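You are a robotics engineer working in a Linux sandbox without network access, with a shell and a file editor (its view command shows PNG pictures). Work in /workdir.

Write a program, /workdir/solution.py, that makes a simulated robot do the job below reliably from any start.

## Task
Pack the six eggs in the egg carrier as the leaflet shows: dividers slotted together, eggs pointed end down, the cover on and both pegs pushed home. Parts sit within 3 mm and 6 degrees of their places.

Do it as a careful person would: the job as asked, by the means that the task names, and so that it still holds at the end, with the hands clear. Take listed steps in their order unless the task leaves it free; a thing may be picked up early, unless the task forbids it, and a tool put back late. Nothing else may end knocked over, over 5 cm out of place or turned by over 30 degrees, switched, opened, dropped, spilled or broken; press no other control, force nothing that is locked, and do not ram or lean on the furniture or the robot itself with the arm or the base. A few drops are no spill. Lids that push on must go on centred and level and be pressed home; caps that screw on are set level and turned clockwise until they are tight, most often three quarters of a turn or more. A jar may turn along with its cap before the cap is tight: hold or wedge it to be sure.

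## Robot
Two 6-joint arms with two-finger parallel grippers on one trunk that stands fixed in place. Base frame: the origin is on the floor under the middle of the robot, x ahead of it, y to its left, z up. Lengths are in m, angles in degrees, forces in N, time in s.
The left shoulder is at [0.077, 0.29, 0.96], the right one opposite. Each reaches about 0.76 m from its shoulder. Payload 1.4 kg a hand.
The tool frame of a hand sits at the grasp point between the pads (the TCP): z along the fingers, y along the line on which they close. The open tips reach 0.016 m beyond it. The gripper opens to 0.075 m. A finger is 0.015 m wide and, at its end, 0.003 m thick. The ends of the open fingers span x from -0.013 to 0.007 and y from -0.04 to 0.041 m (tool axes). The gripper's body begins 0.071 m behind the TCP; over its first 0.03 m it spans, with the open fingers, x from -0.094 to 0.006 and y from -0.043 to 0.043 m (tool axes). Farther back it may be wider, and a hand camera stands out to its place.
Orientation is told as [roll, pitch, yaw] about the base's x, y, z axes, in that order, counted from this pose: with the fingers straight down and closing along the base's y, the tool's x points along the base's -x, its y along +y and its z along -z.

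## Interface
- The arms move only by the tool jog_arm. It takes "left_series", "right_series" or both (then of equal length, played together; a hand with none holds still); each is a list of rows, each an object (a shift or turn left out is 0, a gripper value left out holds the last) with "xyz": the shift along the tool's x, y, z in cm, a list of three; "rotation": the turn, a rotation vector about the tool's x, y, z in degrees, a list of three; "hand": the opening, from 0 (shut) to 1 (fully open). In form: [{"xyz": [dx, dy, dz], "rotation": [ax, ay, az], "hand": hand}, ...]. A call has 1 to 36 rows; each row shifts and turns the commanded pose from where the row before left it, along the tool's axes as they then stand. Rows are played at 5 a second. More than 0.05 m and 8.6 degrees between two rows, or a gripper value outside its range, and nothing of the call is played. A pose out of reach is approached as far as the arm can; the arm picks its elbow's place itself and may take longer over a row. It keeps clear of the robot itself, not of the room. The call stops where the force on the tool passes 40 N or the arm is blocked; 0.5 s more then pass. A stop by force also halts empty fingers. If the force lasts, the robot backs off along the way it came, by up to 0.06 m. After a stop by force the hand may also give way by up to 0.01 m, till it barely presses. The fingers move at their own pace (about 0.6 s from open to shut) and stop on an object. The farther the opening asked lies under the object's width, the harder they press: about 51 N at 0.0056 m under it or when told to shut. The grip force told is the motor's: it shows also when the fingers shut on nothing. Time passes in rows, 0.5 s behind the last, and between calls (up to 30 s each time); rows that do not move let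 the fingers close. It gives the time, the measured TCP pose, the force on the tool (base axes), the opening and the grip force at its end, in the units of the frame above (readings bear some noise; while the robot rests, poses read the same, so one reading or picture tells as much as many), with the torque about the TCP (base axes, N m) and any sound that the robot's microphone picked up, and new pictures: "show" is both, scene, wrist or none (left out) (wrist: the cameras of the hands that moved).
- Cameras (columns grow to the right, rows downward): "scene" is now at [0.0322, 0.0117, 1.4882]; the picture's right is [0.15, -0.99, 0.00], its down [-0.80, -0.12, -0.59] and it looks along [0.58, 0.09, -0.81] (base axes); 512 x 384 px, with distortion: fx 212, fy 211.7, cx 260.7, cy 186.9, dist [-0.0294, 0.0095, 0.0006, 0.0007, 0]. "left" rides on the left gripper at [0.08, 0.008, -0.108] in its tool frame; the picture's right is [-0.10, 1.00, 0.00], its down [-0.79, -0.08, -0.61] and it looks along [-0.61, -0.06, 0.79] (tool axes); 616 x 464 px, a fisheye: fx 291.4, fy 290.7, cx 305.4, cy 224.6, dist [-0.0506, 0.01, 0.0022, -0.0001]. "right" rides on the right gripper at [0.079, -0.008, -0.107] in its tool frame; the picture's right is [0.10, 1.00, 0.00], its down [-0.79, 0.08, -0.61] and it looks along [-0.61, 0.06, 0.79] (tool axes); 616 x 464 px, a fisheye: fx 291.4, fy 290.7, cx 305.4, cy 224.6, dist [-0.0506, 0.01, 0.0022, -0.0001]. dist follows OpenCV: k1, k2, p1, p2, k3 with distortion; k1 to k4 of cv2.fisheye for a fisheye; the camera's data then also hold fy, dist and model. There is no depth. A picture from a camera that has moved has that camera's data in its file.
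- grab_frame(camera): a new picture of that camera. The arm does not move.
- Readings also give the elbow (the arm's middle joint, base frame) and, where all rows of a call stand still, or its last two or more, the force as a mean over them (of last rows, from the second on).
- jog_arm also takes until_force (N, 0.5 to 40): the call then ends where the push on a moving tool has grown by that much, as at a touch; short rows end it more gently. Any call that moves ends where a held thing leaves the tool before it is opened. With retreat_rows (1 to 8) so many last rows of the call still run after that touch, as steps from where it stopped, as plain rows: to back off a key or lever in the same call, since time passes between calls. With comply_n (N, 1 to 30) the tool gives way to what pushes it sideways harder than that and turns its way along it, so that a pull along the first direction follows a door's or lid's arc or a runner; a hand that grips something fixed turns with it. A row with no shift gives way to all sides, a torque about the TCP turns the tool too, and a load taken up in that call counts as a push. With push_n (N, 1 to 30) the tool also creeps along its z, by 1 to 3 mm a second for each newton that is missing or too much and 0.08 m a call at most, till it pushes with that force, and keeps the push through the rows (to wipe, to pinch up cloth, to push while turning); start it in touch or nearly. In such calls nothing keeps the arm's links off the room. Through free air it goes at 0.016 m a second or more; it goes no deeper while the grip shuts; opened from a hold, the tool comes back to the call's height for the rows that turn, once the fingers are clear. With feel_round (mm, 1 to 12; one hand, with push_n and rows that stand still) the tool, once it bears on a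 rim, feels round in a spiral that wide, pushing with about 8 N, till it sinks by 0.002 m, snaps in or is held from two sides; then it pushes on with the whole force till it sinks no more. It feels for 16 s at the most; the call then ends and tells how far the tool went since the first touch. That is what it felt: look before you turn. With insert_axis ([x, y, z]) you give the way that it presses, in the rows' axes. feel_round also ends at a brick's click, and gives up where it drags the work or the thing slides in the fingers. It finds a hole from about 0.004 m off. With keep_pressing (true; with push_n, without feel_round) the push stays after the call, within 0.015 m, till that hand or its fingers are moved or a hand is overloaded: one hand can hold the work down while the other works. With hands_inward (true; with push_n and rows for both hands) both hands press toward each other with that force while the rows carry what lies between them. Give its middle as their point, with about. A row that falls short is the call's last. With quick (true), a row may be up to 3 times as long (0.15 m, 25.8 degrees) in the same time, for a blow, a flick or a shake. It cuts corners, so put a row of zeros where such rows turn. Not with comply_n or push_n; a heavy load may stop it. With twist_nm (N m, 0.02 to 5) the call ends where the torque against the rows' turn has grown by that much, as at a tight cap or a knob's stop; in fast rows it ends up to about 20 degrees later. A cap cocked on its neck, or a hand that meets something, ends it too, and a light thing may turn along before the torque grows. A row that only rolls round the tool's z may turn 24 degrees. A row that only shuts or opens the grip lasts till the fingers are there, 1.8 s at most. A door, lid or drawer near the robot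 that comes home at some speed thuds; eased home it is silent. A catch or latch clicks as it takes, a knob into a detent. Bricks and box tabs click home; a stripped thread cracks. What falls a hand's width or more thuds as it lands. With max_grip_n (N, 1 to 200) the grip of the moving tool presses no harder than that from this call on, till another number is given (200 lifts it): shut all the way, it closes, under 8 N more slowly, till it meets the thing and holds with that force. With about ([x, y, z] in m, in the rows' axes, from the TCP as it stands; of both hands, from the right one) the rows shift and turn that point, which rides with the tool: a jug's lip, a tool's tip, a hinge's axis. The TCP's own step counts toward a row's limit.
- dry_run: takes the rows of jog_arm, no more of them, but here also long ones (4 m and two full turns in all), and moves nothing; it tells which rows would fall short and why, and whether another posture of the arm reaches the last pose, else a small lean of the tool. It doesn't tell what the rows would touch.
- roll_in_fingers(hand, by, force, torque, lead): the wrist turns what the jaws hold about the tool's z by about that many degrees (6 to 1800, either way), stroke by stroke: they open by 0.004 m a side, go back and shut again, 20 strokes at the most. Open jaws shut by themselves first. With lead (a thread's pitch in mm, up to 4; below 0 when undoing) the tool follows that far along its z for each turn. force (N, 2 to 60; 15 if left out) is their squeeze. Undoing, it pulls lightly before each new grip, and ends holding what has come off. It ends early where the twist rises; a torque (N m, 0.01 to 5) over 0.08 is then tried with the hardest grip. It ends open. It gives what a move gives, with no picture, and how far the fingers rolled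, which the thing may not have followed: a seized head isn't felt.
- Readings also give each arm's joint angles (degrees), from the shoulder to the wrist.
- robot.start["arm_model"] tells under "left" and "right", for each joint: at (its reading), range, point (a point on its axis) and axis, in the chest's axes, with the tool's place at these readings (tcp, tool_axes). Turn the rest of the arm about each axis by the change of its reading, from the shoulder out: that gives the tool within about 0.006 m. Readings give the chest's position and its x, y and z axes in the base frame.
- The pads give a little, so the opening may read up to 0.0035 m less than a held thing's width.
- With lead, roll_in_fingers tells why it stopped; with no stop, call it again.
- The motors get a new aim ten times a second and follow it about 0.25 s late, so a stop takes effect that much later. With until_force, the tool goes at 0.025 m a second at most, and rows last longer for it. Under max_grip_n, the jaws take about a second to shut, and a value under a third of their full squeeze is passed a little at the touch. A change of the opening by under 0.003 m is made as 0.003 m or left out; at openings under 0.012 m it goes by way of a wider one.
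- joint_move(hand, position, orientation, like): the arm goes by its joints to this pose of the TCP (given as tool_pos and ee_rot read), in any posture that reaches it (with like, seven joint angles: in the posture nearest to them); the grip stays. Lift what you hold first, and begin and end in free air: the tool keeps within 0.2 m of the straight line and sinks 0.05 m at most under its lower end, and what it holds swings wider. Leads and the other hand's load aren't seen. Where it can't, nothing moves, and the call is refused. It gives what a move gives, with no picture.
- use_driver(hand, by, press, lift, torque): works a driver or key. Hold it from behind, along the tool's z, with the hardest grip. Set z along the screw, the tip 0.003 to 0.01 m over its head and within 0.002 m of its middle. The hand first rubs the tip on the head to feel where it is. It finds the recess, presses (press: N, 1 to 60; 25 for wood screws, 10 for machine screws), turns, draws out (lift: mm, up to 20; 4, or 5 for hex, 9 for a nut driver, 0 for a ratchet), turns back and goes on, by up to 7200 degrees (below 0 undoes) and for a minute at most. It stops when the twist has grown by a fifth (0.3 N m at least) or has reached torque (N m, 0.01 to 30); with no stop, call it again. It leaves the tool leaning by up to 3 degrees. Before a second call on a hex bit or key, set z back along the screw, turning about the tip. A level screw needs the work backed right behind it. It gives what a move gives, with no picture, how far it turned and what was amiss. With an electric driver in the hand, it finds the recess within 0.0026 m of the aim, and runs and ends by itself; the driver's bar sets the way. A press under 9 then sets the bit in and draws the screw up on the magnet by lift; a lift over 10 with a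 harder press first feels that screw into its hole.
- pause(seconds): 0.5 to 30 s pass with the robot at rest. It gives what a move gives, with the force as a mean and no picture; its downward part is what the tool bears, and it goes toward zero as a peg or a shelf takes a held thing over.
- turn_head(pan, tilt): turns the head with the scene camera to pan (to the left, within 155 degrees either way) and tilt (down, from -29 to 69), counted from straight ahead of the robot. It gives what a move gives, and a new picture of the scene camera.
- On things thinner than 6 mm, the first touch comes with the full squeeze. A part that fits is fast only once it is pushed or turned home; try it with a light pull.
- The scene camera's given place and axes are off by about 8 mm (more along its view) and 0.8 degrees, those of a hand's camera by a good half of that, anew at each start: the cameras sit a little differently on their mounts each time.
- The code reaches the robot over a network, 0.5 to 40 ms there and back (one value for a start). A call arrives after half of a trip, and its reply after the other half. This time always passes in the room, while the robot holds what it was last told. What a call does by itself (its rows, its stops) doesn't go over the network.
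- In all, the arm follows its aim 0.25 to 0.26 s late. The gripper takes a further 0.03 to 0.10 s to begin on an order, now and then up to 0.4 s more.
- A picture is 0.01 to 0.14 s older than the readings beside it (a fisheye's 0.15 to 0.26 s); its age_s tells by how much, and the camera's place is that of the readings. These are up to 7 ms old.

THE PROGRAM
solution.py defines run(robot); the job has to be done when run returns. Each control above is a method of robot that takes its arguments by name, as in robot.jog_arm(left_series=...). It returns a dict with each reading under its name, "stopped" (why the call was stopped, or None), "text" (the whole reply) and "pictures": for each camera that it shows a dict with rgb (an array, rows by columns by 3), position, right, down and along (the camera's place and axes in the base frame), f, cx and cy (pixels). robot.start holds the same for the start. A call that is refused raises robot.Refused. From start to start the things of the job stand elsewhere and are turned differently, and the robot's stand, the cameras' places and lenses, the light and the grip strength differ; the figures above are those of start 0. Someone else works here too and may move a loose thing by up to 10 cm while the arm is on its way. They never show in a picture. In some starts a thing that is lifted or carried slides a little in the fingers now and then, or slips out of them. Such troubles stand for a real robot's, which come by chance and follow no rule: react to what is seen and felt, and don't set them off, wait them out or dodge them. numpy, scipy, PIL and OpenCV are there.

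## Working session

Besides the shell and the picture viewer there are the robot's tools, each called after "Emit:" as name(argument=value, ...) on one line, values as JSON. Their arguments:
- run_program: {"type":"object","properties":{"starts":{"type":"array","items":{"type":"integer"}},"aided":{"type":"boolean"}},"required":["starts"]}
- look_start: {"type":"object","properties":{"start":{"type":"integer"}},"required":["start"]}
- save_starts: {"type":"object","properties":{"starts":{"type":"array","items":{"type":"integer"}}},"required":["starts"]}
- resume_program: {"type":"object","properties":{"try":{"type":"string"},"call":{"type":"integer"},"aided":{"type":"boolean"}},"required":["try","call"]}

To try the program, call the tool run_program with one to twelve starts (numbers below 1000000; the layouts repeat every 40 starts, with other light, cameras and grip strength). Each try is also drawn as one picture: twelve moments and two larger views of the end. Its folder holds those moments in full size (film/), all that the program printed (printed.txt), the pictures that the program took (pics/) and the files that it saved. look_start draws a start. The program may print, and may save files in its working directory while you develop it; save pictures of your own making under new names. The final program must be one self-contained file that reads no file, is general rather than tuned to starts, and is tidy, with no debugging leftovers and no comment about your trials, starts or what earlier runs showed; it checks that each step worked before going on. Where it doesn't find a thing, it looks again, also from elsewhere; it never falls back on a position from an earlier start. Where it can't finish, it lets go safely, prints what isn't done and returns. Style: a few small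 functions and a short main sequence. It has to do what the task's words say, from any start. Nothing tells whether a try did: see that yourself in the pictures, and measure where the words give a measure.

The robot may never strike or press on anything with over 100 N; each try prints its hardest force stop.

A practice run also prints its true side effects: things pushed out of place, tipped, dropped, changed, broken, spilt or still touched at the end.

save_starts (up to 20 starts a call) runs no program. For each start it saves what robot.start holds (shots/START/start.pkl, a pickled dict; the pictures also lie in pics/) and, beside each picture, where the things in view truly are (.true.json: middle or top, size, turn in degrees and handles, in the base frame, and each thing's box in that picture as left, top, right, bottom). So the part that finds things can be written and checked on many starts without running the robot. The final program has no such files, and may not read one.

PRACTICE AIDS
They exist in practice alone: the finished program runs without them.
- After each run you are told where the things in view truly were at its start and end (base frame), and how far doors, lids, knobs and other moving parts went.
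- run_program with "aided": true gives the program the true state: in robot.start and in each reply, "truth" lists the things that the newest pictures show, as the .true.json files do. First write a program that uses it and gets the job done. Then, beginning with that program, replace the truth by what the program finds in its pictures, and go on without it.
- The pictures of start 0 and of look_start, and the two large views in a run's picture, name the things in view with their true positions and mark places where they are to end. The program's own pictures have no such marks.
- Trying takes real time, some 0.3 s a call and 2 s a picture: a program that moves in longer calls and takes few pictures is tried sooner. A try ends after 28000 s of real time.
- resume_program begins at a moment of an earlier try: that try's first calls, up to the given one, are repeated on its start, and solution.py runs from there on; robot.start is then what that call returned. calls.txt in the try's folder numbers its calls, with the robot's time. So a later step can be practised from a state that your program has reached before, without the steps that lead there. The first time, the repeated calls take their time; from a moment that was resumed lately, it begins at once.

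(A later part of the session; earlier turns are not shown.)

View /workdir/start0/pics/000_scene.png

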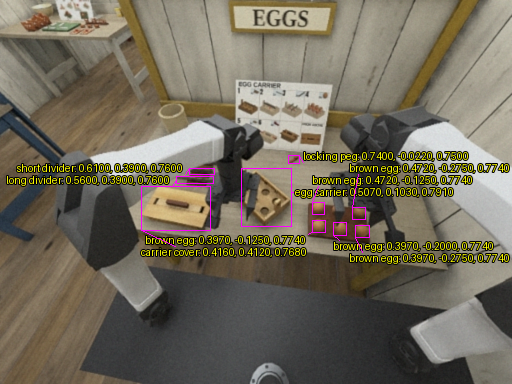

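```bash
cd /workdir; cat dev/meas3.py dev/meas5.py dev/an2.py dev/rect.py; cat tab.py; python3 tab.py
```

```text
from meas2 import *
import meas2
def Pic2(path):
    pic=Pic(load(path));pic.L=cv2.GaussianBlur(pic.rgb.astype(np.float32),(0,0),.7)/float(pic.rgb[:200,150:450].mean());return pic
def poly(pts,step=.004,closed=False):
    pts=list(pts)+([pts[0]] if closed else []);return [(a,b) for a,b in zip(pts,pts[1:])]
def rect(x0,x1,y0,y1,z): return poly([(x0,y0,z),(x1,y0,z),(x1,y1,z),(x0,y1,z)],closed=True)
def vis(B,P,c):
    B=np.array(B,float);lo=B.min(1)+2e-4;hi=B.max(1)-2e-4
    d=(c-P)[:,None]+1e-12;t0=(lo-P[:,None])/d;t1=(hi-P[:,None])/d
    a=np.minimum(t0,t1).max(2);b=np.maximum(t0,t1).min(2)
    return ~((a<b)&(b>0)).any(1)
def bundle(fn,p,fixed,pics,O,step=.003,rng=36,out='/workdir/pics/m.png',Ms=None,sc=1.4,crop=(0,0,616,260),cols=2,fr=free,pw=0):
    E,B=fn(type('g',(),p));ns=[max(2,int(np.linalg.norm(np.subtract(a,b))/step)) for a,b in E]
    def mod(p):
        E,B=fn(type('g',(),p));L=[line(a,b,n) for (a,b),n in zip(E,ns)]
        return np.concatenate([l[0] for l in L]),np.concatenate([l[1] for l in L]),B
    def ref(pic,M):
        P,D,B=mod(p);M0=M
        for W in(6,4,3,2,2):
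            v=vis(B,P,inv(M)[:3,3])&fr(pic.proj(ap(M,P)));q,n,ok=match(pic,M,P[v],D[v],W);X=P[v][ok];q=q[ok];n=n[ok]
            r=least_squares(lambda x:np.r_[((pic.proj(ap(M@D6(x),X))-q)*n).sum(1),x[3:]*50],np.zeros(6),loss='cauchy',f_scale=W/4,x_scale=.01);M=M@D6(r.x)
        return (np.abs(r.fun)<.7).sum()/max(1,v.sum()),M
    def init(pic):
        P,D,B=mod(p);M=inv(pic.T)@O;v=vis(B,P,inv(M)[:3,3])
        return max((ref(pic,m) for s,m in coarse(pic,M,P[v],D[v],rng)[:5]),key=lambda a:a[0])
    keys=[k for k in p if k not in fixed];p=dict(p)
    for rnd in range(2):
        r=[init(pic) for pic in pics];Ms=[a[1] for a in r];print([round(float(a[0]),2) for a in r])
        R0=[(inv(pic.T)@O)[:3,:3] for pic in pics]
        for W in(6,5,4,3,3,2,2):
            P,D,B=mod(p);obs=[]
            for pic,M in zip(pics,Ms):
                v=np.flatnonzero(vis(B,P,inv(M)[:3,3])&fr(pic.proj(ap(M,P))));q,n,ok=match(pic,M,P[v],D[v],W);obs.append((v[ok],q[ok],n[ok]))
            def f(x):
                pp=dict(p);pp.update({k:p[k]+x[i] for i,k in enumerate(keys)});P=mod(pp)[0];y=x[len(keys):].reshape(-1,6)
                return np.concatenate([((pic.proj(ap(M@D6(yy),P[v]))-q)*n).sum(1) for pic,M,yy,(v,q,n) in zip(pics,Ms,y,obs)]+[x[:len(keys)]*100]+[pw*Rot.from_matrix(a.T@(M@D6(yy))[:3,:3]).as_rotvec()[:2].repeat(20) for a,M,yy in zip(R0,Ms,y)])
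            r=least_squares(f,np.zeros(len(keys)+6*len(pics)),loss='cauchy',f_scale=W/4,x_scale=.01,max_nfev=12)
            p.update({k:p[k]+r.x[i] for i,k in enumerate(keys)});Ms=[M@D6(y) for y,M in zip(r.x[len(keys):].reshape(-1,6),Ms)]
        print({k:round(float(v)*1000,1) for k,v in p.items()},np.median(np.abs(r.fun)))
    P,D,B=mod(p);ims=[]
    for pic,M in zip(pics,Ms):
        v=vis(B,P,inv(M)[:3,3]);uv=pic.proj(ap(M,P[v]));cr=crop
        if crop is None: c=uv.mean(0);cr=(c[0]-70,max(0,c[1]-50),c[0]+70,c[1]+50)
        ims.append(show(pic,uv,sc=sc,crop=cr))
    sheet(ims,cols,out);return p,Ms
d5='/workdir/runs/005_start22/pics/';d4='/workdir/runs/004_start14/pics/'
def corrected(n):
    pic=Pic2(d5+n+'.png')
    w=np.radians([-1,-4.1,0.2] if 'left' in n else [-2.9,2.6,-.5]);tcp=pic.T[:3,3]+pic.T[:3,:3]@[0,0,.134]
    pic.T=T(p=tcp)@T(rv(w))@T(p=-tcp)@pic.T;return pic
def cover(g):
    E=rect(-g.a,g.a,-g.b,g.b,g.t)+rect(-g.a,g.a,-g.b,g.b,g.u)+rect(-g.ha,g.ha,-g.hb,g.hb,g.ht)+rect(-g.ha,g.ha,-g.hb,g.hb,g.t)
    B=[((-g.a,-g.b,g.u),(g.a,g.b,g.t)),((-g.ha,-g.hb,g.u),(g.ha,g.hb,g.ht)),((-g.k,-g.b,0),(g.k,g.b,g.t))]
    for s in(1,-1):
        E+=rect(s*g.s0,s*g.s1,-g.sw,g.sw,g.t)+poly([(-g.k,s*g.b,g.u),(-g.k,s*g.b,g.z0),(g.k,s*g.b,g.z0),(g.k,s*g.b,g.u)])
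    return E,B
def rack(g):
    E=[];B=[]
    for x,l in((-g.p,g.L),(0,g.S),(g.p,g.S)):
        B.append(((x-g.t,-l,g.z0),(x+g.t,l,g.z1)));B.append(((x-g.rt,-g.w,0),(x+g.rt,g.w,g.rz)))
        for s in(1,-1):
            E+=poly([(x+s*g.t,-g.w,g.z0),(x+s*g.t,-l,g.z0),(x+s*g.t,-l,g.z1),(x+s*g.t,l,g.z1),(x+s*g.t,l,g.z0),(x+s*g.t,g.w,g.z0)])
            E+=[((x+s*g.rt,-g.w,g.rz),(x+s*g.rt,g.w,g.rz)),((x+s*g.rt,-g.w,g.bz),(x+s*g.rt,g.w,g.bz))]
    E+=rect(-g.x0,g.x1,-g.bw,g.bw,g.bz);B.append(((-g.x0,-g.bw,0),(g.x1,g.bw,g.bz)))
    return E,B
if __name__=='__main__':
    bundle(cover,dict(a=.126,b=.07,t=.034,u=.027,ha=.045,hb=.008,ht=.056,s0=.092,s1=.104,sw=.015,k=.103,z0=0),['a','t'],[corrected(n) for n in['072_left','075_left','079_left','049_left','027_right','052_left']],T(Rz(80),(.293,.431,.74)),fr=lambda uv:(uv[:,1]>3)&(uv[:,1]<np.where(np.abs(uv[:,0]-305)>140,260,185))&(np.hypot(uv[:,0]-305,uv[:,1]-225)<295),crop=(0,0,616,300))
    bundle(rack,dict(p=.05,L=.092,S=.061,t=.0015,z0=.008,z1=.0315,w=.04,rt=.005,rz=.015,bz=.008,x0=.07,x1=.07,bw=.04),['p','z1'],[corrected(n) for n in['060_left','064_left','068_left','079_left','075_left','056_left']],T(Rz(0),(.46,.44,.74)),out='/workdir/pics/m2.png',sc=1.6,crop=(50,0,590,220))
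from meas4 import *
XN={s:T(Rot.from_matrix([[-g*.0976,-.7871,-.6091],[.9952,-g*.0772,-g*.0598],[0,-.612,.7908]]).as_matrix(),(.08,g*.0079,-.1074)) for s,g in(('left',1),('right',-1))}
X6=np.array([np.r_[m.X[:3,3]] for m in [mk(l[4],l[1]) for l in LOG if l[0] in('view',) and l[1]=='left']]);print(X6.mean(0),X6.std(0))
ZA=np.array([.0145,.002,-.011,-.028,-.044]);ZC=np.array([.0145,.005,-.005,-.015,-.025])
p0=np.r_[[.006]*5,[.003,.004,.006,.0145,.023],[-.01,-.016,-.028,-.04,-.05],[0,0,0,0,0],.006,.016]
def fm(p,w,side):
    P=[];D=[];N=[]
    for s in(1,-1):
        A=np.c_[p[0:5],s*(w/2+p[5:10]),ZA];C=np.c_[p[10:15],s*(w/2+p[15:20]),ZC]
        for L,sg in((A,1),(C,-1)):
            if sg<0 and w<.035:continue
            for a,b in zip(L,L[1:]):
                q,d=line(a,b,8);P.append(q);D.append(d);N.append(np.tile([0,s*sg,0],(8,1)))
        q,d=line((p[20],s*(w/2+.0008),p[21]),(p[20],s*(w/2+.0022),p[21]),3);P.append(q);D.append(d);N.append(np.tile([0,0,1.],(3,1)))
    return np.concatenate(P),np.concatenate(D),np.concatenate(N)
def pmatch(pic,M,P,D,N,W):
    uv=pic.proj(ap(M,P));t=pic.proj(ap(M,P+1e-4*D))-uv;t/=np.linalg.norm(t,axis=1)[:,None];n=np.c_[-t[:,1],t[:,0]]
    n*=np.sign(((pic.proj(ap(M,P+1e-4*N))-uv)*n).sum(1))[:,None]
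    s=np.arange(-W-1,W+1.01,.5);pr=pic.samp(uv[:,None]+s[None,:,None]*n[:,None]).mean(2)
    g=pr[:,2:]-pr[:,:-2];rel=g/(pr[:,2:]+pr[:,:-2]);s=s[1:-1]
    pk=(g[:,1:-1]>=g[:,2:])&(g[:,1:-1]>g[:,:-2]);sc=np.where(pk,rel[:,1:-1]*np.exp(-.5*(s[1:-1]/W)**2),0);i=sc.argmax(1)+1;r=np.arange(len(P))
    a,b,c=g[r,i-1],g[r,i],g[r,i+1];off=s[i]+.25*(a-c)/np.minimum(a-2*b+c,-1e-6)
    return uv+off[:,None]*n,n,sc.max(1)>.04
groups=[]
for s in('left','right'):groups.append((s,[mk(l[4],s) for l in LOG if l[0]=='hand' and l[1]==s]))
g=[Pic2(d5+n+'.png') for n in('085_right','087_right','089_right')]
for a,w in zip(g,(.075,0,.038)):a.w=w
groups.append(('right',g))
for i in range(40):
    d=pickle.load(open(f'/workdir/shots/{i}/start.pkl','rb'))
    for s in('left','right'):groups.append((s,[mk(d,s)]))
groups=[(s,[a for a in g if a.w>.01]) for s,g in groups]
p=p0.copy();Y=np.zeros((len(groups),6));sig=np.r_[.004,.0025,.004,[.007]*3]
def camM(s,y):return inv(T(p=y[:3])@XN[s]@T(rv(y[3:])))
for it,W in enumerate((24,20,14,14,10,7,5,4,3,3,2,2,2,2,2)):
    H=np.diag(1/np.r_[[.004]*22]**2);b=-H@(p-p0);blocks=[];allr=[]
    for gi,(s,pics) in enumerate(groups):
        obs=[]
        for pic in pics:
            P,D,N=fm(p,pic.w,s);q,n,ok=pmatch(pic,camM(s,Y[gi]),P,D,N,W);obs.append((pic,q,n,ok))
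        f=lambda p,y:np.concatenate([((pic.proj(ap(camM(s,y),fm(p,pic.w,s)[0]))-q)*n).sum(1)[ok] for pic,q,n,ok in obs])
        r=f(p,Y[gi]);Jy=np.array([(f(p,Y[gi]+1e-5*e)-r)/1e-5 for e in np.eye(6)]).T
        Jp=np.array([(f(p+1e-5*e,Y[gi])-r)/1e-5 for e in np.eye(22)]).T*(it>1)
        w=1/(1+(r/(W/4))**2)/(W/2)**2*(4 if len(pics)>1 else 1);allr.append(r)
        Hy=Jy.T@(w[:,None]*Jy)+np.diag(1/sig**2);by=-Jy.T@(w*r)-Y[gi]/sig**2;Hpy=Jp.T@(w[:,None]*Jy);Hi=np.linalg.inv(Hy)
        H+=Jp.T@(w[:,None]*Jp)-Hpy@Hi@Hpy.T;b+=-Jp.T@(w*r)-Hpy@Hi@by;blocks.append((Hi,by,Hpy))
    dp=np.linalg.solve(H,b);p+=dp
    for gi,(Hi,by,Hpy) in enumerate(blocks):Y[gi]+=Hi@(by-Hpy.T@dp)
    print(W,np.median(np.abs(np.concatenate(allr))))
print((p*1000).round(1))
print('mean',Y[3::2].mean(0)*1000,Y[4::2].mean(0)*1000,'std',Y.std(0)*1000);print(Y[:3]*1000,Y[3+54:3+56]*1000)
ims=[]
for gi,k in((0,0),(0,2)):
    s,pics=groups[gi];pic=pics[k];ims.append(show(pic,pic.proj(ap(camM(s,Y[gi]),fm(p,pic.w,s)[0])),sc=2.2,crop=(110,165,500,345)))
sheet(ims,2,'/workdir/pics/m.png')
from meas2 import *
from kin import Kin,rpy2R
import os
st,LOG=pickle.load(open('/workdir/runs/006_start27/log.pkl','rb'))
p=dict(ox=.103,oy=.07,H=.044,ix=.093,iy=.062,F=.020,hr=.017,px=.062,py=.031,pw=.014,pt=.102,pc=.096,ptw=.009,hw=.007,h0=.0775,h1=.0885,HB=.006,pi=.093,po=.103)
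O=T(Rz(-11),(0.309,.025,.74));P,D=model(p)
if not os.path.exists('o27.pkl'):
    obs=[]
    for tag,s,pc,R,d in LOG:
        if tag in('view','dir'):
            pic=Pic(d['pictures'][s]);pic.L=cv2.GaussianBlur(pic.rgb.astype(np.float32),(0,0),.7)/float(pic.rgb[:200,150:450].mean())
            M=inv(pic.T)@O;v=visible(p,P,inv(M)[:3,3])
            sc,M=max((refine(pic,m,p) for _,m in coarse(pic,M,P[v],D[v])[:4]),key=lambda a:a[0])
            obs.append((tag,s,sc,M,pic.T,{k:v for k,v in d.items() if k!='pictures'}))
    pickle.dump(obs,open('o27.pkl','wb'))
obs=pickle.load(open('o27.pkl','rb'))
def lg(M):return np.r_[M[:3,3],Rot.from_matrix(M[:3,:3]).as_rotvec()]
for side in('left','right'):
    k=Kin(st,side);ob=[o for o in obs if o[1]==side];print([round(float(o[2]),2) for o in ob])
    def res(x,show=False):
        out=[]
        for tag,s,sc,M,Tc,d in ob:
            Tt=T(rpy2R(d[s+'_ee_rot']),d[s+'_tool_pos']);X=inv(Tt)@Tc
            q=np.delete(d[s+'_joint angles'],2);p0,R0,PP,A=k.fk(q,True)
            ms=[(PP[2]+PP[1])/2,PP[2],(PP[2]+PP[3])/2,PP[3],PP[4],PP[5]+R0[:,2]*.04];mm=[.6,.5,.6,.4,.4,.8];lk=[1,1,2,2,3,5]
            tau=np.array([sum(np.cross(c-PP[j],[0,0,-9.8*m])@A[j] for c,m,l in zip(ms,mm,lk) if l>=j) for j in range(6)])
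            dq=x[:6]+x[12:18]*tau*SAG
            p1,R1=k.fk(q+np.degrees(dq));Tt=T(R1,p1)@inv(T(R0,p0))@Tt
            C=Tt@D6(x[6:12])@X
            Ot=T(Rz(np.degrees(x[20])),O[:3,3]+[x[18],x[19],0])@T(O[:3,:3])
            Ct=Ot@inv(M);Tv=Ct@inv(X)@inv(D6(x[6:12]))
            e=np.r_[Tv[:3,3]-Tt[:3,3],Rot.from_matrix(Tv[:3,:3]@Tt[:3,:3].T).as_rotvec()]
            if show:print(tag,(e[:3]*1000).round(1),np.degrees(e[3:]).round(2),'tcp true-read',((Tv[:3,3]-d[s+'_tool_pos'])*1000).round(1),tau.round(1))
            out.append(e/np.r_[[.001]*3,[.004]*3])
        return np.r_[np.concatenate(out),x[:6]/.05,x[6:9]/.004,x[9:12]/.008,x[12:18]/.01,x[18:20]/.0005,x[20]/.005]
    for SAG in(0,1):
        r=least_squares(res,np.zeros(21),x_scale=.01);x=r.x
        print(side,'cost',r.cost,'dq',np.degrees(x[:6]).round(2),'mount',(x[6:9]*1000).round(1),np.degrees(x[9:12]).round(2),'sag deg/Nm',np.degrees(x[12:18]).round(2))
    res(x,True)
    tag,s,sc,M,Tc,d=ob[0];print(inv(T(rpy2R(d[s+'_ee_rot']),d[s+'_tool_pos']))@Tc)
from vis import *
import pickle,sys
def rect(d,res=.004):
    p=Pic(d);xs=np.arange(1.0,.05,-res);ys=np.arange(.95,-.85,-res)
    G=np.stack([*np.meshgrid(xs,ys,indexing='ij'),np.full((len(xs),len(ys)),.74)],-1);C=ap(inv(p.T),G)
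    uv=cv2.projectPoints(C.reshape(-1,3),np.zeros(3),np.zeros(3),np.array([[p.f[0],0,p.c[0]],[0,p.f[1],p.c[1]],[0,0,1]]),p.k)[0].reshape(len(xs),len(ys),2).astype(np.float32)
    im=cv2.remap(p.rgb,uv[...,0],uv[...,1],cv2.INTER_LINEAR)
    for x in np.arange(.2,1,.2):
        for y in np.arange(-.8,.9,.2):cv2.drawMarker(im,(int((.95-y)/res),int((1-x)/res)),(0,255,255) if abs(y)>.01 else (255,0,0),0,5,1)
    return im
ims=[]
for s in [0,1,3,11,14,16,19,21,27,30,34,38,5,7,9,13]:
    im=rect(pickle.load(open(f'/workdir/shots/{s}/start.pkl','rb'))['pictures']['scene']);cv2.putText(im,str(s),(3,14),0,.5,(255,255,0));ims.append(im)
sheet(ims,4,'/workdir/pics/m.png')
import json,glob
for s in range(40):
    th={}
    for c in ['scene','left','right']:
        for t in json.load(open(f'shots/{s}/pics/000_{c}.true.json'))['things']:
            th[(t['name'],tuple(t['centre']))]=t
    print('---',s)
    by={}
    for (n,c),t in th.items():
        by.setdefault(n,[]).append(t)
    for n,l in by.items():
        print('  ',n, ' | '.join('%.3f %.3f %.3f y%d t%d'%(*t['centre'],t['yaw'],t['tilt']) for t in l), set(tuple(t['size']) for t in l), set(k for t in l for k in t)-{'name','centre','size','yaw','tilt','foot_top_z','box'} or '')
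--- 0
   egg carrier 0.507 0.103 0.791 y50 t0 {(0.206, 0.14, 0.102)} 
   long divider 0.560 0.390 0.760 y-90 t0 {(0.184, 0.003, 0.024)} 
   short divider 0.610 0.390 0.760 y-90 t0 | 0.660 0.390 0.760 y-90 t0 {(0.122, 0.003, 0.024)} 
   brown egg 0.397 -0.125 0.774 y-90 t0 | 0.472 -0.125 0.774 y-90 t0 | 0.397 -0.200 0.774 y-90 t0 | 0.472 -0.200 0.774 y-90 t0 | 0.397 -0.275 0.774 y-90 t0 | 0.472 -0.275 0.774 y-90 t0 {(0.043, 0.043, 0.056)} 
   carrier cover 0.416 0.412 0.768 y-94 t0 {(0.252, 0.14, 0.056)} 
   locking peg 0.740 -0.022 0.750 y-47 t0 | 0.579 -0.261 0.750 y-110 t0 {(0.05, 0.014, 0.02)} 
--- 1
   egg carrier 0.532 0.185 0.791 y-123 t0 {(0.206, 0.14, 0.102)} 
   long divider 0.510 0.490 0.760 y-90 t0 {(0.184, 0.003, 0.024)} 
   short divider 0.560 0.490 0.760 y-90 t0 | 0.610 0.490 0.760 y-90 t0 {(0.122, 0.003, 0.024)} 
   brown egg 0.347 -0.025 0.774 y-90 t0 | 0.534 -0.038 0.768 y23 t0 | 0.347 -0.100 0.774 y-90 t0 | 0.422 -0.100 0.774 y-90 t0 | 0.412 -0.253 0.768 y-151 t0 | 0.422 -0.175 0.774 y-90 t0 {(0.043, 0.043, 0.056)} 
   carrier cover 0.389 0.484 0.768 y80 t0 {(0.252, 0.14, 0.056)} 
   locking peg 0.617 -0.010 0.750 y119 t0 | 0.517 -0.190 0.750 y-58 t0 {(0.05, 0.014, 0.02)} 
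--- 2
   egg carrier 0.479 0.166 0.791 y-172 t0 {(0.206, 0.14, 0.102)} 
   long divider 0.460 0.440 0.760 y-90 t0 {(0.184, 0.003, 0.024)} 
   short divider 0.510 0.440 0.760 y-90 t0 | 0.560 0.440 0.760 y-90 t0 {(0.122, 0.003, 0.024)} 
   brown egg 0.297 -0.075 0.774 y-90 t0 | 0.517 0.012 0.768 y145 t0 | 0.297 -0.150 0.774 y-90 t0 | 0.372 -0.150 0.774 y-90 t0 | 0.297 -0.225 0.774 y-90 t0 | 0.372 -0.225 0.774 y-90 t0 {(0.043, 0.043, 0.056)} 
   carrier cover 0.319 0.429 0.768 y-111 t0 {(0.252, 0.14, 0.056)} 
   locking peg 0.496 -0.078 0.750 y77 t0 | 0.475 -0.248 0.750 y-75 t0 {(0.05, 0.014, 0.02)} 
   leaflet 0.742 0.047 0.873 y-98 t0 {(0.42, 0.193, 0.265)} 
--- 3
   egg carrier 0.399 -0.029 0.791 y-21 t0 {(0.206, 0.14, 0.102)} 
   long divider 0.460 0.290 0.760 y-90 t0 {(0.184, 0.003, 0.024)} 
   short divider 0.510 0.290 0.760 y-90 t0 | 0.560 0.290 0.760 y-90 t0 {(0.122, 0.003, 0.024)} 
   brown egg 0.297 -0.225 0.774 y-90 t0 | 0.372 -0.225 0.774 y-90 t0 | 0.297 -0.300 0.774 y-90 t0 | 0.372 -0.300 0.774 y-90 t0 | 0.297 -0.375 0.774 y-90 t0 | 0.372 -0.375 0.774 y-90 t0 {(0.043, 0.043, 0.056)} 
   carrier cover 0.315 0.404 0.768 y-104 t0 {(0.252, 0.14, 0.056)} 
< truncated lines 219-305 >
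...arrier 0.485 0.181 0.791 y35 t0 {(0.206, 0.14, 0.102)} 
   long divider 0.460 0.490 0.760 y-90 t0 {(0.184, 0.003, 0.024)} 
   short divider 0.510 0.490 0.760 y-90 t0 | 0.560 0.490 0.760 y-90 t0 {(0.122, 0.003, 0.024)} 
   brown egg 0.297 -0.025 0.774 y-90 t0 | 0.372 -0.025 0.774 y-90 t0 | 0.297 -0.100 0.774 y-90 t0 | 0.372 -0.100 0.774 y-90 t0 | 0.297 -0.175 0.774 y-90 t0 | 0.372 -0.175 0.774 y-90 t0 {(0.043, 0.043, 0.056)} 
   carrier cover 0.328 0.497 0.768 y100 t0 {(0.252, 0.14, 0.056)} 
   locking peg 0.472 -0.008 0.750 y-97 t0 | 0.546 -0.077 0.750 y-72 t0 {(0.05, 0.014, 0.02)} 
--- 17
   egg carrier 0.455 -0.003 0.791 y-118 t0 {(0.206, 0.14, 0.102)} 
   long divider 0.460 0.290 0.760 y-90 t0 {(0.184, 0.003, 0.024)} 
   short divider 0.510 0.290 0.760 y-90 t0 | 0.560 0.290 0.760 y-90 t0 {(0.122, 0.003, 0.024)} 
   brown egg 0.297 -0.225 0.774 y-90 t0 | 0.372 -0.225 0.774 y-90 t0 | 0.297 -0.300 0.774 y-90 t0 | 0.372 -0.300 0.774 y-90 t0 | 0.297 -0.375 0.774 y-90 t0 | 0.372 -0.375 0.774 y-90 t0 {(0.043, 0.043, 0.056)} 
   carrier cover 0.322 0.315 0.768 y98 t0 {(0.252, 0.14, 0.056)} 
   locking peg 0.522 -0.245 0.750 y-117 t0 | 0.530 -0.327 0.750 y-161 t0 {(0.05, 0.014, 0.02)} 
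--- 18
   egg carrier 0.487 0.130 0.791 y5 t0 {(0.206, 0.14, 0.102)} 
   long divider 0.460 0.440 0.760 y-90 t0 {(0.184, 0.003, 0.024)} 
   short divider 0.510 0.440 0.760 y-90 t0 | 0.560 0.440 0.760 y-90 t0 {(0.122, 0.003, 0.024)} 
   brown egg 0.298 -0.075 0.774 y-90 t0 | 0.451 -0.029 0.768 y-9 t0 | 0.298 -0.150 0.774 y-90 t0 | 0.373 -0.150 0.774 y-90 t0 | 0.297 -0.225 0.774 y-90 t0 | 0.372 -0.225 0.774 y-90 t0 {(0.043, 0.043, 0.056)} 
   carrier cover 0.336 0.414 0.768 y-79 t0 {(0.252, 0.14, 0.056)} 
   locking peg 0.526 -0.134 0.750 y37 t0 | 0.452 -0.225 0.750 y-109 t0 {(0.05, 0.014, 0.02)} 
--- 19
   egg carrier 0.363 0.173 0.791 y31 t0 {(0.206, 0.14, 0.102)} 
   long divider 0.410 0.490 0.760 y-90 t0 {(0.184, 0.003, 0.024)} 
   short divider 0.460 0.490 0.760 y-90 t0 | 0.510 0.490 0.760 y-90 t0 {(0.122, 0.003, 0.024)} 
   brown egg 0.247 -0.025 0.774 y-90 t0 | 0.322 -0.025 0.774 y-90 t0 | 0.247 -0.100 0.774 y-90 t0 | 0.322 -0.100 0.774 y-90 t0 | 0.247 -0.175 0.774 y-90 t0 | 0.322 -0.175 0.774 y-90 t0 {(0.043, 0.043, 0.056)} 
   carrier cover 0.269 0.472 0.768 y-86 t0 {(0.252, 0.14, 0.056)} 
   locking peg 0.439 0.004 0.750 y105 t0 | 0.438 -0.067 0.750 y-118 t0 {(0.05, 0.014, 0.02)} 
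   leaflet 0.663 0.022 0.873 y-74 t0 {(0.42, 0.193, 0.265)} 
--- 20
   egg carrier 0.570 0.043 0.791 y-164 t0 {(0.206, 0.14, 0.102)} 
   long divider 0.560 0.340 0.760 y-90 t0 {(0.184, 0.003, 0.024)} 
   short divider 0.610 0.340 0.760 y-90 t0 | 0.660 0.340 0.760 y-90 t0 {(0.122, 0.003, 0.024)} 
   brown egg 0.397 -0.175 0.774 y-90 t0 | 0.472 -0.175 0.774 y-90 t0 | 0.397 -0.250 0.774 y-90 t0 | 0.472 -0.250 0.774 y-90 t0 | 0.397 -0.325 0.774 y-90 t0 | 0.472 -0.325 0.774 y-90 t0 {(0.043, 0.043, 0.056)} 
   carrier cover 0.408 0.288 0.768 y-90 t0 {(0.252, 0.14, 0.056)} 
   locking peg 0.702 -0.106 0.750 y158 t0 | 0.554 -0.212 0.750 y-70 t0 {(0.05, 0.014, 0.02)} 
--- 21
   egg carrier 0.572 0.038 0.791 y-174 t0 {(0.206, 0.14, 0.102)} 
   long divider 0.560 0.340 0.760 y-90 t0 {(0.184, 0.003, 0.024)} 
   short divider 0.610 0.340 0.760 y-90 t0 | 0.660 0.340 0.760 y-90 t0 {(0.122, 0.003, 0.024)} 
   brown egg 0.397 -0.175 0.774 y-90 t0 | 0.653 -0.141 0.768 y-11 t0 | 0.397 -0.250 0.774 y-90 t0 | 0.472 -0.250 0.774 y-90 t0 | 0.405 -0.391 0.768 y-156 t0 | 0.472 -0.325 0.774 y-90 t0 {(0.043, 0.043, 0.056)} 
   carrier cover 0.451 0.295 0.768 y-90 t0 {(0.252, 0.14, 0.056)} 
   locking peg 0.539 -0.123 0.750 y90 t0 | 0.551 -0.293 0.750 y-147 t0 {(0.05, 0.014, 0.02)} 
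--- 22
   egg carrier 0.358 0.151 0.791 y-139 t0 {(0.206, 0.14, 0.102)} 
   long divider 0.410 0.440 0.760 y-90 t0 {(0.184, 0.003, 0.024)} 
   short divider 0.460 0.440 0.760 y-90 t0 | 0.510 0.440 0.760 y-90 t0 {(0.122, 0.003, 0.024)} 
   brown egg 0.247 -0.075 0.774 y-90 t0 | 0.419 -0.053 0.768 y170 t0 | 0.247 -0.150 0.774 y-90 t0 | 0.322 -0.150 0.774 y-90 t0 | 0.247 -0.225 0.774 y-90 t0 | 0.322 -0.225 0.774 y-90 t0 {(0.043, 0.043, 0.056)} 
   carrier cover 0.293 0.431 0.768 y80 t0 {(0.252, 0.14, 0.056)} 
   locking peg 0.505 -0.024 0.750 y-166 t0 | 0.411 -0.219 0.750 y103 t0 {(0.05, 0.014, 0.02)} 
   leaflet 0.708 0.038 0.873 y-84 t0 {(0.42, 0.193, 0.265)} 
--- 23
   egg carrier 0.466 0.030 0.791 y158 t0 {(0.206, 0.14, 0.102)} 
   long divider 0.510 0.340 0.760 y-90 t0 {(0.184, 0.003, 0.024)} 
   short divider 0.560 0.340 0.760 y-90 t0 | 0.610 0.340 0.760 y-90 t0 {(0.122, 0.003, 0.024)} 
   brown egg 0.347 -0.175 0.774 y-90 t0 | 0.422 -0.175 0.774 y-90 t0 | 0.347 -0.250 0.774 y-90 t0 | 0.422 -0.250 0.774 y-90 t0 | 0.487 -0.439 0.768 y16 t0 | 0.422 -0.325 0.774 y-90 t0 {(0.043, 0.043, 0.056)} 
   carrier cover 0.373 0.322 0.768 y103 t0 {(0.252, 0.14, 0.056)} 
   locking peg 0.537 -0.142 0.750 y133 t0 | 0.511 -0.360 0.750 y-35 t0 {(0.05, 0.014, 0.02)} 
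   leaflet 0.740 0.000 0.873 y-99 t0 {(0.42, 0.193, 0.265)} 
--- 24
   egg carrier 0.504 0.083 0.791 y13 t0 {(0.206, 0.14, 0.102)} 
   long divider 0.560 0.390 0.760 y-90 t0 {(0.184, 0.003, 0.024)} 
   short divider 0.610 0.390 0.760 y-90 t0 | 0.660 0.390 0.760 y-90 t0 {(0.122, 0.003, 0.024)} 
   brown egg 0.397 -0.125 0.774 y-90 t0 | 0.472 -0.125 0.774 y-90 t0 | 0.397 -0.200 0.774 y-90 t0 | 0.472 -0.200 0.774 y-90 t0 | 0.397 -0.275 0.774 y-90 t0 | 0.472 -0.275 0.774 y-90 t0 {(0.043, 0.043, 0.056)} 
   carrier cover 0.435 0.419 0.768 y-78 t0 {(0.252, 0.14, 0.056)} 
   locking peg 0.585 -0.110 0.750 y39 t0 | 0.649 -0.244 0.750 y-101 t0 {(0.05, 0.014, 0.02)} 
--- 25
   egg carrier 0.396 0.040 0.791 y5 t0 {(0.206, 0.14, 0.102)} 
   long divider 0.460 0.340 0.760 y-90 t0 {(0.184, 0.003, 0.024)} 
   short divider 0.510 0.340 0.760 y-90 t0 | 0.560 0.340 0.760 y-90 t0 {(0.122, 0.003, 0.024)} 
   brown egg 0.297 -0.175 0.774 y-90 t0 | 0.427 -0.164 0.768 y164 t0 | 0.297 -0.250 0.774 y-90 t0 | 0.372 -0.250 0.774 y-90 t0 | 0.297 -0.325 0.774 y-90 t0 | 0.372 -0.325 0.774 y-90 t0 {(0.043, 0.043, 0.056)} 
   carrier cover 0.327 0.312 0.768 y-102 t0 {(0.252, 0.14, 0.056)} 
   locking peg 0.488 -0.225 0.750 y-7 t0 | 0.488 -0.409 0.750 y-18 t0 {(0.05, 0.014, 0.02)} 
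--- 26
   egg carrier 0.418 0.182 0.791 y-86 t0 {(0.206, 0.14, 0.102)} 
   long divider 0.460 0.440 0.760 y-90 t0 {(0.184, 0.003, 0.024)} 
   short divider 0.510 0.440 0.760 y-90 t0 | 0.560 0.440 0.760 y-90 t0 {(0.122, 0.003, 0.024)} 
   brown egg 0.297 -0.075 0.774 y-90 t0 | 0.372 -0.075 0.774 y-90 t0 | 0.297 -0.150 0.774 y-90 t0 | 0.372 -0.150 0.774 y-90 t0 | 0.297 -0.225 0.774 y-90 t0 | 0.372 -0.225 0.774 y-90 t0 {(0.043, 0.043, 0.056)} 
   carrier cover 0.309 0.505 0.768 y-86 t0 {(0.252, 0.14, 0.056)} 
   locking peg 0.525 0.023 0.750 y-143 t0 | 0.567 -0.223 0.750 y-112 t0 {(0.05, 0.014, 0.02)} 
--- 27
   egg carrier 0.309 0.025 0.791 y-11 t0 {(0.206, 0.14, 0.102)} 
   long divider 0.410 0.340 0.760 y-90 t0 {(0.184, 0.003, 0.024)} 
   short divider 0.460 0.340 0.760 y-90 t0 | 0.510 0.340 0.760 y-90 t0 {(0.122, 0.003, 0.024)} 
   brown egg 0.247 -0.175 0.774 y-90 t0 | 0.322 -0.175 0.774 y-90 t0 | 0.247 -0.250 0.774 y-90 t0 | 0.322 -0.250 0.774 y-90 t0 | 0.247 -0.325 0.774 y-90 t0 | 0.322 -0.325 0.774 y-90 t0 {(0.043, 0.043, 0.056)} 
   carrier cover 0.288 0.300 0.768 y96 t0 {(0.252, 0.14, 0.056)} 
   locking peg 0.437 -0.170 0.750 y92 t0 | 0.420 -0.322 0.750 y108 t0 {(0.05, 0.014, 0.02)} 
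   leaflet 0.617 -0.025 0.873 y-82 t0 {(0.42, 0.193, 0.265)} 
--- 28
   egg carrier 0.424 0.081 0.791 y-13 t0 {(0.206, 0.14, 0.102)} 
   long divider 0.510 0.340 0.760 y-90 t0 {(0.184, 0.003, 0.024)} 
   short divider 0.560 0.340 0.760 y-90 t0 | 0.610 0.340 0.760 y-90 t0 {(0.122, 0.003, 0.024)} 
   brown egg 0.347 -0.175 0.774 y-90 t0 | 0.422 -0.175 0.774 y-90 t0 | 0.347 -0.250 0.774 y-90 t0 | 0.422 -0.250 0.774 y-90 t0 | 0.469 -0.473 0.768 y59 t0 | 0.422 -0.325 0.774 y-90 t0 {(0.043, 0.043, 0.056)} 
   carrier cover 0.385 0.371 0.768 y-92 t0 {(0.252, 0.14, 0.056)} 
   locking peg 0.459 -0.090 0.750 y-81 t0 | 0.494 -0.361 0.750 y77 t0 {(0.05, 0.014, 0.02)} 
--- 29
   egg carrier 0.528 0.159 0.791 y-44 t0 {(0.206, 0.14, 0.102)} 
   long divider 0.560 0.440 0.760 y-90 t0 {(0.184, 0.003, 0.024)} 
   short divider 0.610 0.440 0.760 y-90 t0 | 0.660 0.440 0.760 y-90 t0 {(0.122, 0.003, 0.024)} 
   brown egg 0.397 -0.075 0.774 y-90 t0 | 0.472 -0.075 0.774 y-90 t0 | 0.397 -0.150 0.774 y-90 t0 | 0.472 -0.150 0.774 y-90 t0 | 0.515 -0.319 0.768 y-114 t0 | 0.472 -0.225 0.774 y-90 t0 {(0.043, 0.043, 0.056)} 
   carrier cover 0.419 0.474 0.768 y-95 t0 {(0.252, 0.14, 0.056)} 
   locking peg 0.549 -0.104 0.750 y115 t0 | 0.681 -0.174 0.750 y-66 t0 {(0.05, 0.014, 0.02)} 
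--- 30
   egg carrier 0.481 0.049 0.791 y34 t0 {(0.206, 0.14, 0.102)} 
   long divider 0.510 0.390 0.760 y-90 t0 {(0.184, 0.003, 0.024)} 
   short divider 0.560 0.390 0.760 y-90 t0 | 0.610 0.390 0.760 y-90 t0 {(0.122, 0.003, 0.024)} 
   brown egg 0.347 -0.125 0.774 y-90 t0 | 0.422 -0.125 0.774 y-90 t0 | 0.347 -0.200 0.774 y-90 t0 | 0.422 -0.200 0.774 y-90 t0 | 0.479 -0.424 0.768 y118 t0 | 0.583 -0.365 0.768 y35 t0 {(0.043, 0.043, 0.056)} 
   carrier cover 0.368 0.329 0.768 y-94 t0 {(0.252, 0.14, 0.056)} 
   locking peg 0.625 -0.117 0.750 y131 t0 | 0.509 -0.302 0.750 y98 t0 {(0.05, 0.014, 0.02)} 
--- 31
   egg carrier 0.468 0.196 0.791 y-164 t0 {(0.206, 0.14, 0.102)} 
   long divider 0.460 0.440 0.760 y-90 t0 {(0.184, 0.003, 0.024)} 
   short divider 0.510 0.440 0.760 y-90 t0 | 0.560 0.440 0.760 y-90 t0 {(0.122, 0.003, 0.024)} 
   brown egg 0.297 -0.075 0.774 y-90 t0 | 0.427 -0.039 0.768 y-6 t0 | 0.297 -0.150 0.774 y-90 t0 | 0.372 -0.150 0.774 y-90 t0 | 0.391 -0.345 0.768 y-111 t0 | 0.372 -0.225 0.774 y-90 t0 {(0.043, 0.043, 0.056)} 
   carrier cover 0.345 0.452 0.768 y-98 t0 {(0.252, 0.14, 0.056)} 
   locking peg 0.582 -0.044 0.750 y-99 t0 | 0.546 -0.251 0.750 y38 t0 {(0.05, 0.014, 0.02)} 
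--- 32
   egg carrier 0.404 0.049 0.791 y-137 t0 {(0.206, 0.14, 0.102)} 
   long divider 0.410 0.340 0.760 y-90 t0 {(0.184, 0.003, 0.024)} 
   short divider 0.460 0.340 0.760 y-90 t0 | 0.510 0.340 0.760 y-90 t0 {(0.122, 0.003, 0.024)} 
   brown egg 0.247 -0.175 0.774 y-90 t0 | 0.322 -0.175 0.774 y-90 t0 | 0.247 -0.250 0.774 y-90 t0 | 0.322 -0.250 0.774 y-90 t0 | 0.247 -0.325 0.774 y-90 t0 | 0.322 -0.325 0.774 y-90 t0 {(0.043, 0.043, 0.056)} 
   carrier cover 0.260 0.344 0.768 y-90 t0 {(0.252, 0.14, 0.056)} 
   locking peg 0.512 -0.158 0.750 y32 t0 | 0.447 -0.182 0.750 y-63 t0 {(0.05, 0.014, 0.02)} 
   leaflet 0.697 -0.008 0.873 y-103 t0 {(0.42, 0.193, 0.265)} 
--- 33
   egg carrier 0.455 0.169 0.791 y-38 t0 {(0.206, 0.14, 0.102)} 
   long divider 0.460 0.440 0.760 y-90 t0 {(0.184, 0.003, 0.024)} 
   short divider 0.510 0.440 0.760 y-90 t0 | 0.560 0.440 0.760 y-90 t0 {(0.122, 0.003, 0.024)} 
   brown egg 0.298 -0.075 0.774 y-90 t0 | 0.373 -0.075 0.774 y-90 t0 | 0.298 -0.150 0.774 y-90 t0 | 0.373 -0.150 0.774 y-90 t0 | 0.318 -0.330 0.768 y-4 t0 | 0.429 -0.279 0.768 y28 t0 {(0.043, 0.043, 0.056)} 
   carrier cover 0.319 0.481 0.768 y-85 t0 {(0.252, 0.14, 0.056)} 
   locking peg 0.505 -0.060 0.750 y147 t0 | 0.506 -0.134 0.750 y-60 t0 {(0.05, 0.014, 0.02)} 
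   leaflet 0.730 -0.006 0.873 y-82 t0 {(0.42, 0.193, 0.265)} 
--- 34
   egg carrier 0.446 -0.043 0.791 y-118 t0 {(0.206, 0.14, 0.102)} 
   long divider 0.510 0.290 0.760 y-90 t0 {(0.184, 0.003, 0.024)} 
   short divider 0.560 0.290 0.760 y-90 t0 | 0.610 0.290 0.760 y-90 t0 {(0.122, 0.003, 0.024)} 
   brown egg 0.347 -0.225 0.774 y-90 t0 | 0.422 -0.225 0.774 y-90 t0 | 0.347 -0.300 0.774 y-90 t0 | 0.422 -0.300 0.774 y-90 t0 | 0.456 -0.451 0.768 y71 t0 | 0.474 -0.376 0.768 y-178 t0 {(0.043, 0.043, 0.056)} 
   carrier cover 0.374 0.283 0.768 y-82 t0 {(0.252, 0.14, 0.056)} 
   locking peg 0.603 -0.249 0.750 y-160 t0 | 0.557 -0.398 0.750 y-34 t0 {(0.05, 0.014, 0.02)} 
--- 35
   egg carrier 0.392 0.090 0.791 y159 t0 {(0.206, 0.14, 0.102)} 
   long divider 0.460 0.390 0.760 y-90 t0 {(0.184, 0.003, 0.024)} 
   short divider 0.510 0.390 0.760 y-90 t0 | 0.560 0.390 0.760 y-90 t0 {(0.122, 0.003, 0.024)} 
   brown egg 0.297 -0.125 0.774 y-90 t0 | 0.372 -0.125 0.774 y-90 t0 | 0.297 -0.200 0.774 y-90 t0 | 0.372 -0.200 0.774 y-90 t0 | 0.470 -0.333 0.768 y-14 t0 | 0.495 -0.215 0.768 y180 t0 {(0.043, 0.043, 0.056)} 
   carrier cover 0.330 0.490 0.768 y-103 t0 {(0.252, 0.14, 0.056)} 
   locking peg 0.542 -0.142 0.750 y175 t0 | 0.568 -0.205 0.750 y13 t0 {(0.05, 0.014, 0.02)} 
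--- 36
   egg carrier 0.479 0.021 0.791 y36 t0 {(0.206, 0.14, 0.102)} 
   long divider 0.560 0.340 0.760 y-90 t0 {(0.184, 0.003, 0.024)} 
   short divider 0.610 0.340 0.760 y-90 t0 | 0.660 0.340 0.760 y-90 t0 {(0.122, 0.003, 0.024)} 
   brown egg 0.397 -0.175 0.774 y-90 t0 | 0.472 -0.175 0.774 y-90 t0 | 0.397 -0.250 0.774 y-90 t0 | 0.472 -0.250 0.774 y-90 t0 | 0.397 -0.325 0.774 y-90 t0 | 0.472 -0.325 0.774 y-90 t0 {(0.043, 0.043, 0.056)} 
   carrier cover 0.406 0.319 0.768 y-93 t0 {(0.252, 0.14, 0.056)} 
   locking peg 0.709 -0.185 0.750 y180 t0 | 0.586 -0.180 0.750 y-129 t0 {(0.05, 0.014, 0.02)} 
--- 37
   egg carrier 0.542 0.169 0.791 y7 t0 {(0.206, 0.14, 0.102)} 
   long divider 0.560 0.440 0.760 y-90 t0 {(0.184, 0.003, 0.024)} 
   short divider 0.610 0.440 0.760 y-90 t0 | 0.660 0.440 0.760 y-90 t0 {(0.122, 0.003, 0.024)} 
   brown egg 0.397 -0.075 0.774 y-90 t0 | 0.472 -0.075 0.774 y-90 t0 | 0.397 -0.150 0.774 y-90 t0 | 0.472 -0.150 0.774 y-90 t0 | 0.397 -0.225 0.774 y-90 t0 | 0.472 -0.225 0.774 y-90 t0 {(0.043, 0.043, 0.056)} 
   carrier cover 0.426 0.483 0.768 y-100 t0 {(0.252, 0.14, 0.056)} 
   locking peg 0.651 0.027 0.750 y-79 t0 | 0.622 -0.169 0.750 y-35 t0 {(0.05, 0.014, 0.02)} 
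--- 38
   egg carrier 0.510 0.234 0.791 y-138 t0 {(0.206, 0.14, 0.102)} 
   long divider 0.460 0.490 0.760 y-90 t0 {(0.184, 0.003, 0.024)} 
   short divider 0.510 0.490 0.760 y-90 t0 | 0.560 0.490 0.760 y-90 t0 {(0.122, 0.003, 0.024)} 
   brown egg 0.298 -0.025 0.774 y-90 t0 | 0.489 0.050 0.768 y-159 t0 | 0.298 -0.100 0.774 y-90 t0 | 0.373 -0.100 0.774 y-90 t0 | 0.297 -0.175 0.774 y-90 t0 | 0.372 -0.175 0.774 y-90 t0 {(0.043, 0.043, 0.056)} 
   carrier cover 0.325 0.528 0.768 y-79 t0 {(0.252, 0.14, 0.056)} 
   locking peg 0.599 0.007 0.750 y-72 t0 | 0.478 -0.171 0.750 y16 t0 {(0.05, 0.014, 0.02)} 
--- 39
   egg carrier 0.452 0.174 0.791 y89 t0 {(0.206, 0.14, 0.102)} 
   long divider 0.460 0.440 0.760 y-90 t0 {(0.184, 0.003, 0.024)} 
   short divider 0.510 0.440 0.760 y-90 t0 | 0.560 0.440 0.760 y-90 t0 {(0.122, 0.003, 0.024)} 
   brown egg 0.297 -0.075 0.774 y-90 t0 | 0.372 -0.075 0.774 y-90 t0 | 0.297 -0.150 0.774 y-90 t0 | 0.372 -0.150 0.774 y-90 t0 | 0.284 -0.317 0.768 y-69 t0 | 0.372 -0.225 0.774 y-90 t0 {(0.043, 0.043, 0.056)} 
   carrier cover 0.338 0.476 0.768 y-100 t0 {(0.252, 0.14, 0.056)} 
   locking peg 0.478 -0.059 0.750 y-142 t0 | 0.631 -0.167 0.750 y-90 t0 {(0.05, 0.014, 0.02)} 
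   leaflet 0.698 0.116 0.873 y-77 t0 {(0.42, 0.193, 0.265)} 
```

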